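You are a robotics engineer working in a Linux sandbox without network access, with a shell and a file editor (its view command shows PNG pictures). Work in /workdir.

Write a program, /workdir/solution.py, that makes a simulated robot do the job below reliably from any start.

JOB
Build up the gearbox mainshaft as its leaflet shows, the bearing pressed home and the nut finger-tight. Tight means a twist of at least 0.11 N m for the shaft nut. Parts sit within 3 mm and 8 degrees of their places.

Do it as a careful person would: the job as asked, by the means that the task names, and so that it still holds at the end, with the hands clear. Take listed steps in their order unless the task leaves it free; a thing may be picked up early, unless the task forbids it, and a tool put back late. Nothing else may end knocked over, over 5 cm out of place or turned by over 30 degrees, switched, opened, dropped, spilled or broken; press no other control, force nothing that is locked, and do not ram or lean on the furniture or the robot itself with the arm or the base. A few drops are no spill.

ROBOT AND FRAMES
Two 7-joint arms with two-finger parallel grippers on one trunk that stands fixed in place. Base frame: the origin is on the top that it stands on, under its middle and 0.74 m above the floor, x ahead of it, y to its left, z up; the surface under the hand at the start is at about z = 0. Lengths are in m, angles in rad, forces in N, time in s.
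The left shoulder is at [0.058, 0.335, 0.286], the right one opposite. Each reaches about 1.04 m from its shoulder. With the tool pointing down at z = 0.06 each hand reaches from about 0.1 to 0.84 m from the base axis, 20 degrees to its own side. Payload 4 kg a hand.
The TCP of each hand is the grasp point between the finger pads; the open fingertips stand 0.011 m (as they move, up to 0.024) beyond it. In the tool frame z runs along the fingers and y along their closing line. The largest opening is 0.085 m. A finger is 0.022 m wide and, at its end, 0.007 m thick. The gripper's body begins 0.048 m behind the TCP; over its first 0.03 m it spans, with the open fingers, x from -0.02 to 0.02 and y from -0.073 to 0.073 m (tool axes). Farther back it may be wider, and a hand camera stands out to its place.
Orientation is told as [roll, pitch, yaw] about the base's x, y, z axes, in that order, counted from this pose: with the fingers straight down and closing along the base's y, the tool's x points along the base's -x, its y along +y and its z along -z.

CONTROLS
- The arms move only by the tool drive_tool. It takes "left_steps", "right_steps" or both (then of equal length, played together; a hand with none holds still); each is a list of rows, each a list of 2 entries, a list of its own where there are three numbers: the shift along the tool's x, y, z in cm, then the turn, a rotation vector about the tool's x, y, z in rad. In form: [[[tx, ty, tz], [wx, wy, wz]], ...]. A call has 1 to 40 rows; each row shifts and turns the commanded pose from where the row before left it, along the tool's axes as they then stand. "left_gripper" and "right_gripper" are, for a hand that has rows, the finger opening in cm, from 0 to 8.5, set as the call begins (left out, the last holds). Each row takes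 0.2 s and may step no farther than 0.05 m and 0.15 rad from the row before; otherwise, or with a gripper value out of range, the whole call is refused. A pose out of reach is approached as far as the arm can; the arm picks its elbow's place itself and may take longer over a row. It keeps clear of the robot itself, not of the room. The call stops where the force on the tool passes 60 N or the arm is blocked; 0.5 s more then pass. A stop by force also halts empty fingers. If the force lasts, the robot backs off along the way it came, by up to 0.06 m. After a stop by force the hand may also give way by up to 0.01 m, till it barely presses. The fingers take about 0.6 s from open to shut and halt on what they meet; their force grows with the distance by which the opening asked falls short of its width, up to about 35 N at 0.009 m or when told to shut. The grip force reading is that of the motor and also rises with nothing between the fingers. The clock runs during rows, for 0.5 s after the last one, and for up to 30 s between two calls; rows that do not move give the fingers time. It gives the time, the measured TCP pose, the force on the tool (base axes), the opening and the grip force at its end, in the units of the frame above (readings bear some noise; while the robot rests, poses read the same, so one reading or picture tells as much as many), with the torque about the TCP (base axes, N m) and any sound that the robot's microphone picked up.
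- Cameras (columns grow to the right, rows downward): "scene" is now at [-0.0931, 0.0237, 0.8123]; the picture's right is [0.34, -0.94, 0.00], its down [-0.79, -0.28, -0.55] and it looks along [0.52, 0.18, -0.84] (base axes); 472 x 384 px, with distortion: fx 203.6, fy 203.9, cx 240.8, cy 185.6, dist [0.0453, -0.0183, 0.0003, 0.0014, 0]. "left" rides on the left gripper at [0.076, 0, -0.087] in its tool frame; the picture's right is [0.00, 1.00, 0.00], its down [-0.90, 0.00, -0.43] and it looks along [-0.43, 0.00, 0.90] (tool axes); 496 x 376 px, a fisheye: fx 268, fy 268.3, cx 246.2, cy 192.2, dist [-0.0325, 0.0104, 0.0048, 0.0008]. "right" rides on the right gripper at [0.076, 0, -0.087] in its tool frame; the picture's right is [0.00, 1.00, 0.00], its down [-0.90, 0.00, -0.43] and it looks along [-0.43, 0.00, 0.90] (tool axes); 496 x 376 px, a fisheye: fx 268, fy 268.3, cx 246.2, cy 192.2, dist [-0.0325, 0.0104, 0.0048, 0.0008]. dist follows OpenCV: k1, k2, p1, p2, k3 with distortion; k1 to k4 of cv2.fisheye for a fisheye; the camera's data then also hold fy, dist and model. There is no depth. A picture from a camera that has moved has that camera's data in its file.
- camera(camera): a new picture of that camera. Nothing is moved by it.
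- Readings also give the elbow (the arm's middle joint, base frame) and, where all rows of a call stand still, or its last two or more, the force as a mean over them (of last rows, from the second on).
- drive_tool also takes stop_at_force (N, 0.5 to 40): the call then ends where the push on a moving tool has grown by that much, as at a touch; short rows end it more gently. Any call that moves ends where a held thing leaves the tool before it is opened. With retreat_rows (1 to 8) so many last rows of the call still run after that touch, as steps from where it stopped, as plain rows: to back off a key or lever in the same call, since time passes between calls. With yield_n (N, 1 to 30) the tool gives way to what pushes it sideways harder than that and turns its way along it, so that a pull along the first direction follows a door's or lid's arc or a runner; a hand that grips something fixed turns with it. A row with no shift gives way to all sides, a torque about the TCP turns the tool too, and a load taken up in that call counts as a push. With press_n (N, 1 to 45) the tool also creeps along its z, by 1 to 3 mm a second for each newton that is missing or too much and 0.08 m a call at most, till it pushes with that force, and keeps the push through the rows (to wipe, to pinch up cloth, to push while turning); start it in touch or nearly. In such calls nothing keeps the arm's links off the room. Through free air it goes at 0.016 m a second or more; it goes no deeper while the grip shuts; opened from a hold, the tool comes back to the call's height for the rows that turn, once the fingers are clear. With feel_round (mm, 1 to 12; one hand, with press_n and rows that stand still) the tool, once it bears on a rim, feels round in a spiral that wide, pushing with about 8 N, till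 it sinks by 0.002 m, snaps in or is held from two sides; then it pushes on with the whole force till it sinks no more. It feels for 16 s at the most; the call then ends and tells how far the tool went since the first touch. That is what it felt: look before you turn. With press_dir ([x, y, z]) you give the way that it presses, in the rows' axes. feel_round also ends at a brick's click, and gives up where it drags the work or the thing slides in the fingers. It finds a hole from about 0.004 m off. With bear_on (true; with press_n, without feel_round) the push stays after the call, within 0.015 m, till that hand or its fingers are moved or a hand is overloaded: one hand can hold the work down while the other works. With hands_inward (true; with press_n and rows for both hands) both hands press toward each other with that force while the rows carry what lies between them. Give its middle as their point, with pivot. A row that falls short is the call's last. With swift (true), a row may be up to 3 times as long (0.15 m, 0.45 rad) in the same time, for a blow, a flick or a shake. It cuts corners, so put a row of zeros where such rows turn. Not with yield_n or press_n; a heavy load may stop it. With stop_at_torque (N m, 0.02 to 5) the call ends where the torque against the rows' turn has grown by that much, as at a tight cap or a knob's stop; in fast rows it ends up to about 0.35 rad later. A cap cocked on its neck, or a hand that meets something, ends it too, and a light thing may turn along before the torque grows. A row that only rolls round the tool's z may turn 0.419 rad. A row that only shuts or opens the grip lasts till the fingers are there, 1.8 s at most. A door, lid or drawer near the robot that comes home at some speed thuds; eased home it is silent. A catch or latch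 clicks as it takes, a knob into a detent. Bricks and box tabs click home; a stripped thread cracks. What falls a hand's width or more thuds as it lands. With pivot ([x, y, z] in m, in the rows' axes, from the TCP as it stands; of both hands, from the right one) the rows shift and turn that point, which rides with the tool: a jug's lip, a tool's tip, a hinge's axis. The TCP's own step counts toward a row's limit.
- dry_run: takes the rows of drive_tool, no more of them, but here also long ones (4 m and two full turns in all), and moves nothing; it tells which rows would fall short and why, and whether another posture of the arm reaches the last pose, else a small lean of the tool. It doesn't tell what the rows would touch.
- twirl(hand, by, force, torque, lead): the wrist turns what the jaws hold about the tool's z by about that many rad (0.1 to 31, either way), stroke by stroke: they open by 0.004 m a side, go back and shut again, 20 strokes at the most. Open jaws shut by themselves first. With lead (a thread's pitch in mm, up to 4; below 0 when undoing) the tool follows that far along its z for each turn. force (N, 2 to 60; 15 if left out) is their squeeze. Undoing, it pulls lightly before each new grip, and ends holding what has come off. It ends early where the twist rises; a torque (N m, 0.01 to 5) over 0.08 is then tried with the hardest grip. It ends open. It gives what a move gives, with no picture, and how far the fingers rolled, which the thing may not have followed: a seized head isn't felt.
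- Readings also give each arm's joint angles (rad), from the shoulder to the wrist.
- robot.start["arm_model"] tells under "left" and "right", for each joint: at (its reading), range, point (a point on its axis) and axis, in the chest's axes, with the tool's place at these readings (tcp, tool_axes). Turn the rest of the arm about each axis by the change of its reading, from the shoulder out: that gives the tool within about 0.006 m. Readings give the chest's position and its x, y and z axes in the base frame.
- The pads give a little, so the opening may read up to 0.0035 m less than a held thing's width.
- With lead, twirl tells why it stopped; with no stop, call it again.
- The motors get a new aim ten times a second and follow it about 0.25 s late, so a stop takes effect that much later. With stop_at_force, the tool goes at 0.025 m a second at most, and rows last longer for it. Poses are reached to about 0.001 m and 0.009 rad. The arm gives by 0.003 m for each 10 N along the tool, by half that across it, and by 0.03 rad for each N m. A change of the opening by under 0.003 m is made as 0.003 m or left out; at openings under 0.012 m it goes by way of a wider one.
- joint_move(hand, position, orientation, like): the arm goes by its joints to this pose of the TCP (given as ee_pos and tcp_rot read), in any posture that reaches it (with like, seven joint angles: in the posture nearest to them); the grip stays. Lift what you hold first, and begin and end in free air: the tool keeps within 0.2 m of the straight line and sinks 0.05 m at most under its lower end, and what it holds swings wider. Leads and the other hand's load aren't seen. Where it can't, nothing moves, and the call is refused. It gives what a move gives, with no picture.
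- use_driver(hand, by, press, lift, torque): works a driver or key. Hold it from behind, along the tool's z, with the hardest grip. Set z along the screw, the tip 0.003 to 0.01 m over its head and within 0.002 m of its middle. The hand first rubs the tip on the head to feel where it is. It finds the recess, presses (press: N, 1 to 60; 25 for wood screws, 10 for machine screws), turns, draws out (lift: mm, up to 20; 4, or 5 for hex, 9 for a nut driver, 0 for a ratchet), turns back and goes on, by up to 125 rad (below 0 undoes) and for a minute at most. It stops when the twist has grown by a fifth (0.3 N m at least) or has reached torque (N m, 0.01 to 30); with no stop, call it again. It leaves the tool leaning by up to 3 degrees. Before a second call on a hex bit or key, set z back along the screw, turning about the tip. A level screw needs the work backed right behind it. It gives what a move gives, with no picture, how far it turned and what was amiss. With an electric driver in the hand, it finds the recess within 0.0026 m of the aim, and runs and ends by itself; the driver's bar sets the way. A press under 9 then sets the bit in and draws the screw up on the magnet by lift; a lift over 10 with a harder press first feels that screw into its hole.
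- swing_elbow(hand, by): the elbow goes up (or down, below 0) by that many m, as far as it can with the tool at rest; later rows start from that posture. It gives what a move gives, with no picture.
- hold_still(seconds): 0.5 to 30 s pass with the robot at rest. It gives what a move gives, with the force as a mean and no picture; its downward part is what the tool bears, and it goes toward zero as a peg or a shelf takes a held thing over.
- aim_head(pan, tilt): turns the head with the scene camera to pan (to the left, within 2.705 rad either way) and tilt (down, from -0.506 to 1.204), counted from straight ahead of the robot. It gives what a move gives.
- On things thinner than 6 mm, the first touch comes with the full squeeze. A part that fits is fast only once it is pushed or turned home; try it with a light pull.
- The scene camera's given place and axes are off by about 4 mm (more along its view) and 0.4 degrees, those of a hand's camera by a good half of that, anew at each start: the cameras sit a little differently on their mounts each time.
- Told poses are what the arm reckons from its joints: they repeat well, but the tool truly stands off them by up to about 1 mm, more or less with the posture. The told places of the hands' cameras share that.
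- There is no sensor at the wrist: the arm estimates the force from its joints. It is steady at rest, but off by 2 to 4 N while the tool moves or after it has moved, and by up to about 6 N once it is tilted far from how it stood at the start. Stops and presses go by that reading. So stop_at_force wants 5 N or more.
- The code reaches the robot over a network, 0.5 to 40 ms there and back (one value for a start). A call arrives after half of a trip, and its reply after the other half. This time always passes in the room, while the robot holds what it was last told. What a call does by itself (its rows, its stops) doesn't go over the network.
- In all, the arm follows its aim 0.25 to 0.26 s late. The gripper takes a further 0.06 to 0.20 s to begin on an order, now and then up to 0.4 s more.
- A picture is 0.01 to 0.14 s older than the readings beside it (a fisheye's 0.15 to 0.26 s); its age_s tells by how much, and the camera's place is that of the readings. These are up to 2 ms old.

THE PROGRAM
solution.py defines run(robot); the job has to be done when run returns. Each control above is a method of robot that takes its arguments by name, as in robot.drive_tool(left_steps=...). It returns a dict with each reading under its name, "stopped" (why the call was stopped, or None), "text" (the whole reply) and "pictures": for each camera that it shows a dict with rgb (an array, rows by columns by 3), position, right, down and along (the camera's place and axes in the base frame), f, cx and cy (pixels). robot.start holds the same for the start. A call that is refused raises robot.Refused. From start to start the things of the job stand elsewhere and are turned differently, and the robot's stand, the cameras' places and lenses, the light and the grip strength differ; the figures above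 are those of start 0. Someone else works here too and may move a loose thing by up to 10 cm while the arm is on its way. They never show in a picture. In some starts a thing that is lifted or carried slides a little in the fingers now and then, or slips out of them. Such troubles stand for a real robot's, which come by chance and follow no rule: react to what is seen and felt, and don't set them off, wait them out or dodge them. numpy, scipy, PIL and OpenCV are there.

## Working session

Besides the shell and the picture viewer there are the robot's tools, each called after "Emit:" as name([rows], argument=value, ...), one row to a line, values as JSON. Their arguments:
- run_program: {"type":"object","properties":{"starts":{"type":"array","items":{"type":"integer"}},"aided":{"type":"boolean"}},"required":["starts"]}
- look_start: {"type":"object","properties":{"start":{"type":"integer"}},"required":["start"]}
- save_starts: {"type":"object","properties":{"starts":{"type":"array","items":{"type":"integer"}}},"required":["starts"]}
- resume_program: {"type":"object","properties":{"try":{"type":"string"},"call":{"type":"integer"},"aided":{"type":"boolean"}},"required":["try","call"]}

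Start 0 reads:
t: 0.0
left_ee_pos: [0.4513, 0.6021, 0.2924]
left_tcp_rot: [0.0, 0.0, 0.002]
left_contact_force: [0.0, 0.0, 0.0]
left_torque: [0.0, 0.0, 0.0]
left_finger_gap: 0.0851
left_grasp_force: 0.1
left_joint angles: [-0.3, 0.433, 0.483, 1.389, -0.201, 1.368, -2.356]
left_elbow: [0.2291, 0.3889, 0.667]
right_ee_pos: [0.3766, 0.0003, 0.2913]
right_tcp_rot: [0.0, 0.0, 0.0]
right_contact_force: [0.0, 0.0, 0.0]
right_torque: [0.0, 0.0, 0.0]
right_finger_gap: 0.0851
right_grasp_force: 0.2
right_joint angles: [0.803, 0.372, -0.003, 1.447, 0.002, 1.323, 2.335]
right_elbow: [0.1703, -0.2242, 0.678]
chest position: [0.0001, 0.0, 0.2858]
chest axes: [[1.0, 0.0004, 0.0], [-0.0004, 1.0, 0.0], [0.0, 0.0, 1.0]]
head pan, tilt: [0.342, 0.99]
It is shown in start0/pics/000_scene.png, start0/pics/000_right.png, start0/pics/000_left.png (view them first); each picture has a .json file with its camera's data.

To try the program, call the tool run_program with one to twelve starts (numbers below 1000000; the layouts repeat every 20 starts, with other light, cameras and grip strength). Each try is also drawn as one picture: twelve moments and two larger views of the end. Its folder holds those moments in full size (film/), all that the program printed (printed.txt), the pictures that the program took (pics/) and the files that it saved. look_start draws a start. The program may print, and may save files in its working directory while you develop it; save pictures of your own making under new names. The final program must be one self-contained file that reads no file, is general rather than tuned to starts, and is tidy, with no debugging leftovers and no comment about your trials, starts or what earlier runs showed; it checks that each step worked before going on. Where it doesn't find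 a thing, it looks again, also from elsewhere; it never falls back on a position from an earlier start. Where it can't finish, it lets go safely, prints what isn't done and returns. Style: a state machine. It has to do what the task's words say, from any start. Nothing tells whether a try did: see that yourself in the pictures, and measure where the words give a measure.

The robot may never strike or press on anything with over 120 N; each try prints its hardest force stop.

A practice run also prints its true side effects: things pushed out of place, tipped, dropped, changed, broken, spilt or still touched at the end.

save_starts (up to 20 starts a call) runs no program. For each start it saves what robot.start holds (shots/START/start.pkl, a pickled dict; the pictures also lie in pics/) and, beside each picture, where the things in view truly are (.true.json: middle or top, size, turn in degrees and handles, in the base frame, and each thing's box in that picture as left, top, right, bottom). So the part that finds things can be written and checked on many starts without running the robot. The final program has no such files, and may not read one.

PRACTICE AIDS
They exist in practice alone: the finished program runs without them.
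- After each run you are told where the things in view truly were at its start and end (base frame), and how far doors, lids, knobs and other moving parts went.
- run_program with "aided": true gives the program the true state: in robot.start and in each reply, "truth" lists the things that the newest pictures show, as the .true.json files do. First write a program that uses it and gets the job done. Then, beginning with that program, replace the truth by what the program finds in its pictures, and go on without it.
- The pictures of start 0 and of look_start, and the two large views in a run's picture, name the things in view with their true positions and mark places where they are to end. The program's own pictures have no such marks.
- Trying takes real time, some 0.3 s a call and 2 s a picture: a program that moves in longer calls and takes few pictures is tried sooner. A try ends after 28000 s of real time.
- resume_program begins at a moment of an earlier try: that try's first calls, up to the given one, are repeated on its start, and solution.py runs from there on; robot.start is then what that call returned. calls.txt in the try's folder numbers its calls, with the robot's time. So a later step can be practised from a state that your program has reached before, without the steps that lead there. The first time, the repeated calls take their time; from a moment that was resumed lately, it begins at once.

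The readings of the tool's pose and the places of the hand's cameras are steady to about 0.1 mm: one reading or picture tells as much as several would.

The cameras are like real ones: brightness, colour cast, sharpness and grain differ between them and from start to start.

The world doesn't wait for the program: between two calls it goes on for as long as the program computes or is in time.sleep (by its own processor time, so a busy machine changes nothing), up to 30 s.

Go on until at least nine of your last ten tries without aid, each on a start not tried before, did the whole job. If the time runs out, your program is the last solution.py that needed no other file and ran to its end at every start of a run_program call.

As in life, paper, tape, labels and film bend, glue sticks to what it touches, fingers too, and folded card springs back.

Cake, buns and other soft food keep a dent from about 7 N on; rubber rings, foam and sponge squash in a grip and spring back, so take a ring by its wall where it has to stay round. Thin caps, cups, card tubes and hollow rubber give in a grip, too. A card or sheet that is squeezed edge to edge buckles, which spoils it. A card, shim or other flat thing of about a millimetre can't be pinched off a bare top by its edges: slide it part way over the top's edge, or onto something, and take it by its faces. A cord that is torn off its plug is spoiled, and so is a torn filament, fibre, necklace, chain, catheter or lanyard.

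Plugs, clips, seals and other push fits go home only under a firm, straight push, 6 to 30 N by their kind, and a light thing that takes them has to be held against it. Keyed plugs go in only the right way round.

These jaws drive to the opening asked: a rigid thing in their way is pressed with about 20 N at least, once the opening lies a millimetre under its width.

```bash
cd /workdir; ls -laR . | head -50; cat start0/pics/*.json; nproc; free -g; python3 -c "import cv2, scipy, numpy; print(cv2.__version__, scipy.__version__, numpy.__version__)"
```

```text
.:
total 16
drwxr-xr-x  4 agent agent 4096 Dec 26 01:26 .
drwxr-xr-x 22 root  root  4096 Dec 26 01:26 ..
drwxr-xr-x  2 agent agent 4096 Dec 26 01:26 pics
drwxr-xr-x  3 agent agent 4096 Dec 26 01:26 start0

./pics:
total 8
drwxr-xr-x 2 agent agent 4096 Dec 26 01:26 .
drwxr-xr-x 4 agent agent 4096 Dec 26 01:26 ..

./start0:
total 12
drwxr-xr-x 3 agent agent 4096 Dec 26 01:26 .
drwxr-xr-x 4 agent agent 4096 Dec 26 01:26 ..
drwxr-xr-x 2 agent agent 4096 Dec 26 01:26 pics

./start0/pics:
total 852
drwxr-xr-x 2 agent agent   4096 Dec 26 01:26 .
drwxr-xr-x 3 agent agent   4096 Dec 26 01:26 ..
-rw-r--r-- 1 agent agent    273 Jan  1  1970 000_left.json
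-rw-r--r-- 1 agent agent 299454 Jan  1  1970 000_left.png
-rw-r--r-- 1 agent agent    269 Jan  1  1970 000_right.json
-rw-r--r-- 1 agent agent 284748 Jan  1  1970 000_right.png
-rw-r--r-- 1 agent agent    277 Jan  1  1970 000_scene.json
-rw-r--r-- 1 agent agent 260686 Jan  1  1970 000_scene.png
{"position": [0.3754, 0.6033, 0.3795], "right": [-0.0012, 1.0, -0.0006], "down": [0.9028, 0.0013, 0.4301], "along": [0.4301, -0.0001, -0.9028], "f": 268.0, "cx": 246.2, "cy": 192.2, "fy": 268.3, "dist": [-0.0325, 0.0104, 0.0048, 0.0008], "model": "fisheye", "age_s": 0.199}{"position": [0.3, 0.0001, 0.379], "right": [-0.0004, 1.0, -0.0005], "down": [0.9025, 0.0007, 0.4307], "along": [0.4307, -0.0002, -0.9025], "f": 268.0, "cx": 246.2, "cy": 192.2, "fy": 268.3, "dist": [-0.0325, 0.0104, 0.0048, 0.0008], "model": "fisheye", "age_s": 0.152}{"position": [-0.0931, 0.0237, 0.8123], "right": [0.3353, -0.9421, 0.0], "down": [-0.7873, -0.2802, -0.5493], "along": [0.5175, 0.1842, -0.8356], "f": 203.6, "cx": 240.8, "cy": 185.6, "fy": 203.9, "dist": [0.0453, -0.0183, 0.0003, 0.0014, 0], "model": "radial", "age_s": 0.022}2
               total        used        free      shared  buff/cache   available
Mem:               3           0           3           0           0           3
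Swap:              0           0           0
4.12.0 1.16.1 2.3.5
```

View /workdir/start0/pics/000_scene.png

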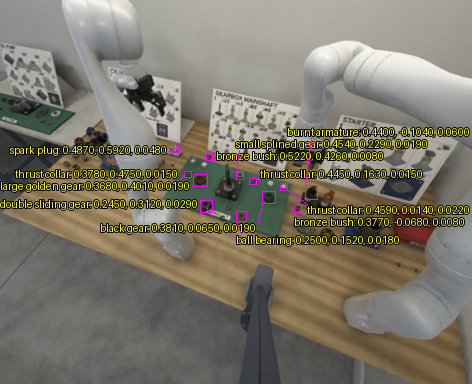

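View /workdir/start0/pics/000_right.png

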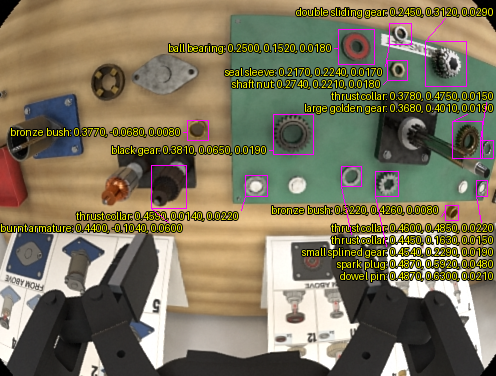

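View /workdir/start0/pics/000_left.png

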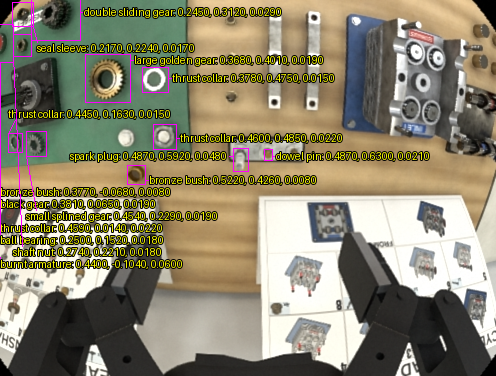

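Emit:
save_starts(starts=[0,1,2,3,4,5,6,7,8,9,10,11,12,13,14,15,16,17,18,19])

```text
shots/0: start.pkl, pics/000_scene.true.json, pics/000_right.true.json, pics/000_left.true.json
shots/1: start.pkl, pics/000_scene.true.json, pics/000_right.true.json, pics/000_left.true.json
shots/2: start.pkl, pics/000_scene.true.json, pics/000_right.true.json, pics/000_left.true.json
shots/3: start.pkl, pics/000_scene.true.json, pics/000_right.true.json, pics/000_left.true.json
shots/4: start.pkl, pics/000_scene.true.json, pics/000_right.true.json, pics/000_left.true.json
shots/5: start.pkl, pics/000_scene.true.json, pics/000_right.true.json, pics/000_left.true.json
shots/6: start.pkl, pics/000_scene.true.json, pics/000_right.true.json, pics/000_left.true.json
shots/7: start.pkl, pics/000_scene.true.json, pics/000_right.true.json, pics/000_left.true.json
shots/8: start.pkl, pics/000_scene.true.json, pics/000_right.true.json, pics/000_left.true.json
shots/9: start.pkl, pics/000_scene.true.json, pics/000_right.true.json, pics/000_left.true.json
shots/10: start.pkl, pics/000_scene.true.json, pics/000_right.true.json, pics/000_left.true.json
shots/11: start.pkl, pics/000_scene.true.json, pics/000_right.true.json, pics/000_left.true.json
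shots/12: start.pkl, pics/000_scene.true.json, pics/000_right.true.json, pics/000_left.true.json
shots/13: start.pkl, pics/000_scene.true.json, pics/000_right.true.json, pics/000_left.true.json
shots/14: start.pkl, pics/000_scene.true.json, pics/000_right.true.json, pics/000_left.true.json
shots/15: start.pkl, pics/000_scene.true.json, pics/000_right.true.json, pics/000_left.true.json
shots/16: start.pkl, pics/000_scene.true.json, pics/000_right.true.json, pics/000_left.true.json
shots/17: start.pkl, pics/000_scene.true.json, pics/000_right.true.json, pics/000_left.true.json
shots/18: start.pkl, pics/000_scene.true.json, pics/000_right.true.json, pics/000_left.true.json
shots/19: start.pkl, pics/000_scene.true.json, pics/000_right.true.json, pics/000_left.true.json
```

Emit:
look_start(start=1)

```text
t: 0.0
left_ee_pos: [0.4203, 0.6247, 0.2715]
left_tcp_rot: [0.0, -0.002, 0.0]
left_contact_force: [0.0, 0.0, 0.0]
left_torque: [0.0, 0.0, 0.0]
left_finger_gap: 0.0853
left_grasp_force: 0.1
left_joint angles: [-0.511, 0.403, 0.262, 1.475, -0.106, 1.278, -2.358]
left_elbow: [0.2018, 0.4161, 0.6719]
right_ee_pos: [0.375, 0.0297, 0.3503]
right_tcp_rot: [0.0, 0.0, 0.0]
right_contact_force: [0.0, 0.0, 0.0]
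right_torque: [0.0, 0.0, 0.0]
right_finger_gap: 0.0853
right_grasp_force: 0.0
right_joint angles: [0.841, 0.4, -0.012, 1.213, 0.005, 1.527, 2.29]
right_elbow: [0.1729, -0.211, 0.6731]
chest position: [0.0001, -0.0002, 0.2857]
chest axes: [[1.0, 0.0, 0.0], [0.0, 1.0, 0.0], [0.0, 0.0, 1.0]]
head pan, tilt: [0.436, 1.201]
pictures: runs/002_start1/pics/000_scene.png, runs/002_start1/pics/000_right.png, runs/002_start1/pics/000_left.png
```

```bash
cd /workdir; ls shots/0 shots/0/pics; cat shots/0/pics/000_scene.true.json; echo; cat shots/0/pics/000_right.true.json; echo; python3 -c "
import pickle
d=pickle.load(open('shots/0/start.pkl','rb'))
for k,v in d.items():
    if k=='pictures':
        for c,p in v.items(): print(c,{a:(b if a!='rgb' else b.shape) for a,b in p.items()})
    else: print(k,v)
"
```

```text
shots/0:
pics
start.pkl

shots/0/pics:
000_left.json
000_left.png
000_left.true.json
000_right.json
000_right.png
000_right.true.json
000_scene.json
000_scene.png
000_scene.true.json
{"time_s": 0.0, "things": [{"name": "thrust collar", "centre": [0.46, 0.485, 0.022], "size": [0.032, 0.032, 0.006], "yaw": -90.0, "tilt": 0, "foot_top_z": [0.019, 0.025]}, {"name": "bronze bush", "centre": [0.522, 0.426, 0.008], "size": [0.026, 0.026, 0.015], "yaw": 58.0, "tilt": 0, "foot_top_z": [0.0, 0.015], "box": [206, 154, 212, 160]}, {"name": "large golden gear", "centre": [0.368, 0.401, 0.019], "size": [0.059, 0.057, 0.014], "yaw": -160.0, "tilt": 0, "foot_top_z": [0.012, 0.026], "box": [193, 174, 207, 186]}, {"name": "thrust collar", "centre": [0.378, 0.475, 0.015], "size": [0.032, 0.032, 0.006], "yaw": -94.0, "tilt": 0, "foot_top_z": [0.012, 0.018], "box": [184, 171, 191, 177]}, {"name": "double sliding gear", "centre": [0.245, 0.312, 0.029], "size": [0.05, 0.05, 0.034], "yaw":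 92.0, "tilt": 0, "foot_top_z": [0.012, 0.046], "box": [200, 200, 212, 212]}, {"name": "thrust collar", "centre": [0.445, 0.163, 0.015], "size": [0.032, 0.032, 0.006], "yaw": -79.0, "tilt": 0, "foot_top_z": [0.012, 0.018], "box": [249, 178, 256, 184]}, {"name": "bronze bush", "centre": [0.377, -0.068, 0.008], "size": [0.026, 0.026, 0.015], "yaw": 41.0, "tilt": 0, "foot_top_z": [0.0, 0.015], "box": [294, 205, 301, 212]}, {"name": "black gear", "centre": [0.381, 0.065, 0.019], "size": [0.052, 0.05, 0.014], "yaw": -11.0, "tilt": 0, "foot_top_z": [0.012, 0.026], "box": [262, 191, 275, 203]}, {"name": "small splined gear", "centre": [0.454, 0.229, 0.019], "size": [0.038, 0.038, 0.014], "yaw": -95.0, "tilt": 0, "foot_top_z": [0.012, 0.026], "box": [236, 171, 243, 179]}, {"name": "thrust collar", "centre": [0.459, 0.014, 0.022], "size": [0.032, 0.032, 0.006], "yaw": -94.0, "tilt": 0, "foot_top_z": [0.019, 0.025], "box": [280, 183, 287, 190]}, {"name": "seal sleeve", "centre": [0.217, 0.224, 0.017], "size": [0.023, 0.023, 0.01], "yaw": 89.0, "tilt": 0, "foot_top_z": [0.012, 0.022]}, {"name": "ball bearing", "centre": [0.25, 0.152, 0.018], "size": [0.042, 0.042, 0.011], "yaw": -57.0, "tilt": 0, "foot_top_z": [0.012, 0.023], "box": [236, 211, 246, 221]}, {"name": "shaft nut", "centre": [0.274, 0.221, 0.018], "size": [0.025, 0.022, 0.011], "yaw": 153.0, "tilt": 0, "foot_top_z": [0.012, 0.023]}, {"name": "spark plug", "centre": [0.487, 0.592, 0.048], "size": [0.018, 0.016, 0.073], "yaw": -90.0, "tilt": 0, "foot_top_z": [0.011, 0.084], "box": [173, 143, 178, 152]}, {"name": "burnt armature", "centre": [0.44, -0.104, 0.06], "size": [0.04, 0.04, 0.108], "yaw": -90.0, "tilt": 0, "foot_top_z": [0.006, 0.114], "box": [305, 185, 317, 199]}, {"name": "dowel pin", "centre": [0.487, 0.63, 0.021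], "size": [0.01, 0.01, 0.024], "yaw": -90.0, "tilt": 0, "foot_top_z": [0.009, 0.033]}]}
{"time_s": 0.0, "things": [{"name": "thrust collar", "centre": [0.46, 0.485, 0.022], "size": [0.032, 0.032, 0.006], "yaw": -90.0, "tilt": 0, "foot_top_z": [0.019, 0.025], "box": [476, 180, 487, 196]}, {"name": "bronze bush", "centre": [0.522, 0.426, 0.008], "size": [0.026, 0.026, 0.015], "yaw": 58.0, "tilt": 0, "foot_top_z": [0.0, 0.015], "box": [445, 205, 458, 220]}, {"name": "large golden gear", "centre": [0.368, 0.401, 0.019], "size": [0.059, 0.057, 0.014], "yaw": -160.0, "tilt": 0, "foot_top_z": [0.012, 0.026], "box": [452, 121, 482, 158]}, {"name": "thrust collar", "centre": [0.378, 0.475, 0.015], "size": [0.032, 0.032, 0.006], "yaw": -94.0, "tilt": 0, "foot_top_z": [0.012, 0.018], "box": [480, 140, 493, 158]}, {"name": "double sliding gear", "centre": [0.245, 0.312, 0.029], "size": [0.05, 0.05, 0.034], "yaw": 92.0, "tilt": 0, "foot_top_z": [0.012, 0.046], "box": [425, 41, 466, 86]}, {"name": "thrust collar", "centre": [0.445, 0.163, 0.015], "size": [0.032, 0.032, 0.006], "yaw": -79.0, "tilt": 0, "foot_top_z": [0.012, 0.018], "box": [341, 166, 361, 186]}, {"name": "bronze bush", "centre": [0.377, -0.068, 0.008], "size": [0.026, 0.026, 0.015], "yaw": 41.0, "tilt": 0, "foot_top_z": [0.0, 0.015], "box": [187, 120, 208, 140]}, {"name": "black gear", "centre": [0.381, 0.065, 0.019], "size": [0.052, 0.05, 0.014], "yaw": -11.0, "tilt": 0, "foot_top_z": [0.012, 0.026], "box": [273, 114, 313, 154]}, {"name": "small splined gear", "centre": [0.454, 0.229, 0.019], "size": [0.038, 0.038, 0.014], "yaw": -95.0, "tilt": 0, "foot_top_z": [0.012, 0.026], "box": [375, 171, 398, 196]}, {"name": "thrust collar", "centre": [0.459, 0.014, 0.022], "size": [0.032, 0.032, 0.006], "yaw": -94.0, "tilt": 0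, "foot_top_z": [0.019, 0.025], "box": [245, 175, 267, 196]}, {"name": "seal sleeve", "centre": [0.217, 0.224, 0.017], "size": [0.023, 0.023, 0.01], "yaw": 89.0, "tilt": 0, "foot_top_z": [0.012, 0.022], "box": [389, 23, 411, 44]}, {"name": "ball bearing", "centre": [0.25, 0.152, 0.018], "size": [0.042, 0.042, 0.011], "yaw": -57.0, "tilt": 0, "foot_top_z": [0.012, 0.023], "box": [338, 29, 374, 64]}, {"name": "shaft nut", "centre": [0.274, 0.221, 0.018], "size": [0.025, 0.022, 0.011], "yaw": 153.0, "tilt": 0, "foot_top_z": [0.012, 0.023], "box": [387, 60, 407, 80]}, {"name": "spark plug", "centre": [0.487, 0.592, 0.048], "size": [0.018, 0.016, 0.073], "yaw": -90.0, "tilt": 0, "foot_top_z": [0.011, 0.084], "box": [501, 196, 522, 215]}, {"name": "burnt armature", "centre": [0.44, -0.104, 0.06], "size": [0.04, 0.04, 0.108], "yaw": -90.0, "tilt": 0, "foot_top_z": [0.006, 0.114], "box": [151, 165, 186, 208]}, {"name": "dowel pin", "centre": [0.487, 0.63, 0.021], "size": [0.01, 0.01, 0.024], "yaw": -90.0, "tilt": 0, "foot_top_z": [0.009, 0.033], "box": [509, 196, 515, 203]}]}
stopped None
text t: 0.0
left_ee_pos: [0.4513, 0.6021, 0.2924]
left_tcp_rot: [0.0, 0.0, 0.002]
left_contact_force: [0.0, 0.0, 0.0]
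left_torque: [0.0, 0.0, 0.0]
left_finger_gap: 0.0851
left_grasp_force: 0.1
left_joint angles: [-0.3, 0.433, 0.483, 1.389, -0.201, 1.368, -2.356]
left_elbow: [0.2291, 0.3889, 0.667]
right_ee_pos: [0.3766, 0.0003, 0.2913]
right_tcp_rot: [0.0, 0.0, 0.0]
right_contact_force: [0.0, 0.0, 0.0]
right_torque: [0.0, 0.0, 0.0]
right_finger_gap: 0.0851
right_grasp_force: 0.2
right_joint angles: [0.803, 0.372, -0.003, 1.447, 0.002, 1.323, 2.335]
right_elbow: [0.1703, -0.2242, 0.678]
chest position: [0.0001, 0.0, 0.2858]
chest axes: [[1.0, 0.0004, 0.0], [-0.0004, 1.0, 0.0], [0.0, 0.0, 1.0]]
head pan, tilt: [0.342, 0.99]
t 0.0
left_ee_pos [0.4513, 0.6021, 0.2924]
left_tcp_rot [0.0, 0.0, 0.002]
left_contact_force [0.0, 0.0, 0.0]
left_torque [0.0, 0.0, 0.0]
left_finger_gap 0.0851
left_grasp_force 0.1
left_joint angles [-0.3, 0.433, 0.483, 1.389, -0.201, 1.368, -2.356]
left_elbow [0.2291, 0.3889, 0.667]
right_ee_pos [0.3766, 0.0003, 0.2913]
right_tcp_rot [0.0, 0.0, 0.0]
right_contact_force [0.0, 0.0, 0.0]
right_torque [0.0, 0.0, 0.0]
right_finger_gap 0.0851
right_grasp_force 0.2
right_joint angles [0.803, 0.372, -0.003, 1.447, 0.002, 1.323, 2.335]
right_elbow [0.1703, -0.2242, 0.678]
chest position [0.0001, 0.0, 0.2858]
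chest axes [[1.0, 0.0004, 0.0], [-0.0004, 1.0, 0.0], [0.0, 0.0, 1.0]]
head pan, tilt [0.342, 0.99]
scene {'position': array([-0.0931,  0.0237,  0.8123]), 'right': array([ 0.3353, -0.9421,  0.    ]), 'down': array([-0.7873, -0.2802, -0.5493]), 'along': array([ 0.5175,  0.1842, -0.8356]), 'f': 203.6, 'cx': 240.8, 'cy': 185.6, 'fy': 203.9, 'dist': array([ 0.0453, -0.0183,  0.0003,  0.0014,  0.    ]), 'model': 'radial', 'age_s': 0.022, 'rgb': (384, 472, 3)}
right {'position': array([3.00e-01, 1.00e-04, 3.79e-01]), 'right': array([-4.e-04,  1.e+00, -5.e-04]), 'down': array([9.025e-01, 7.000e-04, 4.307e-01]), 'along': array([ 4.307e-01, -2.000e-04, -9.025e-01]), 'f': 268.0, 'cx': 246.2, 'cy': 192.2, 'fy': 268.3, 'dist': array([-0.0325,  0.0104,  0.0048,  0.0008]), 'model': 'fisheye', 'age_s': 0.152, 'rgb': (376, 496, 3)}
left {'position': array([0.3754, 0.6033, 0.3795]), 'right': array([-1.2e-03,  1.0e+00, -6.0e-04]), 'down': array([0.9028, 0.0013, 0.4301]), 'along': array([ 4.301e-01, -1.000e-04, -9.028e-01]), 'f': 268.0, 'cx': 246.2, 'cy': 192.2, 'fy': 268.3, 'dist': array([-0.0325,  0.0104,  0.0048,  0.0008]), 'model': 'fisheye', 'age_s': 0.199, 'rgb': (376, 496, 3)}
arm_model {'left': {'at': [-0.30072, 0.43302, 0.48276, 1.38928, -0.20054, 1.36781, -2.35637], 'range': [[-3.05433, 3.05433], [-2.19911, 2.19911], [-3.05433, 3.05433], [0.03491, 2.53073], [-3.05433, 3.05433], [-2.04204, 2.04204], [-3.05433, 3.05433]], 'point': [[0.06, 0.33, -0.1283], [0.0584, 0.3351, 0.0], [0.1408, 0.3674, 0.191], [0.2294, 0.3889, 0.3807], [0.3779, 0.5287, 0.3375], [0.4514, 0.602, 0.3161], [0.4515, 0.6018, 0.1486]], 'axis': [[0.0, 0.0, -1.0], [-0.2963, 0.9551, 0.0], [0.4007, 0.1243, 0.9077], [-0.6649, 0.7211, 0.1948], [0.6923, 0.6928, -0.2017], [-0.7074, 0.7068, -0.0003], [0.0001, -0.0003, -1.0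]], 'slides': [False, False, False, False, False, False, False], 'tcp': [0.4515, 0.6018, 0.0066], 'tool_axes': [[-1.0, -0.0005, -0.0001], [-0.0005, 1.0, -0.0003], [0.0001, -0.0003, -1.0]]}, 'right': {'at': [0.80215, 0.37141, -0.00297, 1.44723, 0.00175, 1.32261, 2.33612], 'range': [[-3.05433, 3.05433], [-2.19911, 2.19911], [-3.05433, 3.05433], [0.03491, 2.53073], [-3.05433, 3.05433], [-2.04204, 2.04204], [-3.05433, 3.05433]], 'point': [[0.06, -0.33, -0.1283], [0.0639, -0.3337, 0.0], [0.1215, -0.2833, 0.1961], [0.17, -0.224, 0.3921], [0.3054, -0.0739, 0.341], [0.3765, 0.0002, 0.315], [0.3765, 0.0004, 0.1476]], 'axis': [[0.0, 0.0, 1.0], [-0.7188, 0.6952, 0.0], [-0.2522, -0.2608, -0.9319], [-0.7208, 0.6932, 0.0011], [-0.6718, -0.6989, 0.2453], [-0.7211, 0.6929, -0.0007], [-0.0008, 0.0001, 1.0]], 'slides': [False, False, False, False, False, False, False], 'tcp': [0.3766, 0.0003, 0.0055], 'tool_axes': [[-1.0, 0.0001, -0.0008], [0.0001, 1.0, -0.0001], [0.0008, -0.0001, -1.0]]}}
```

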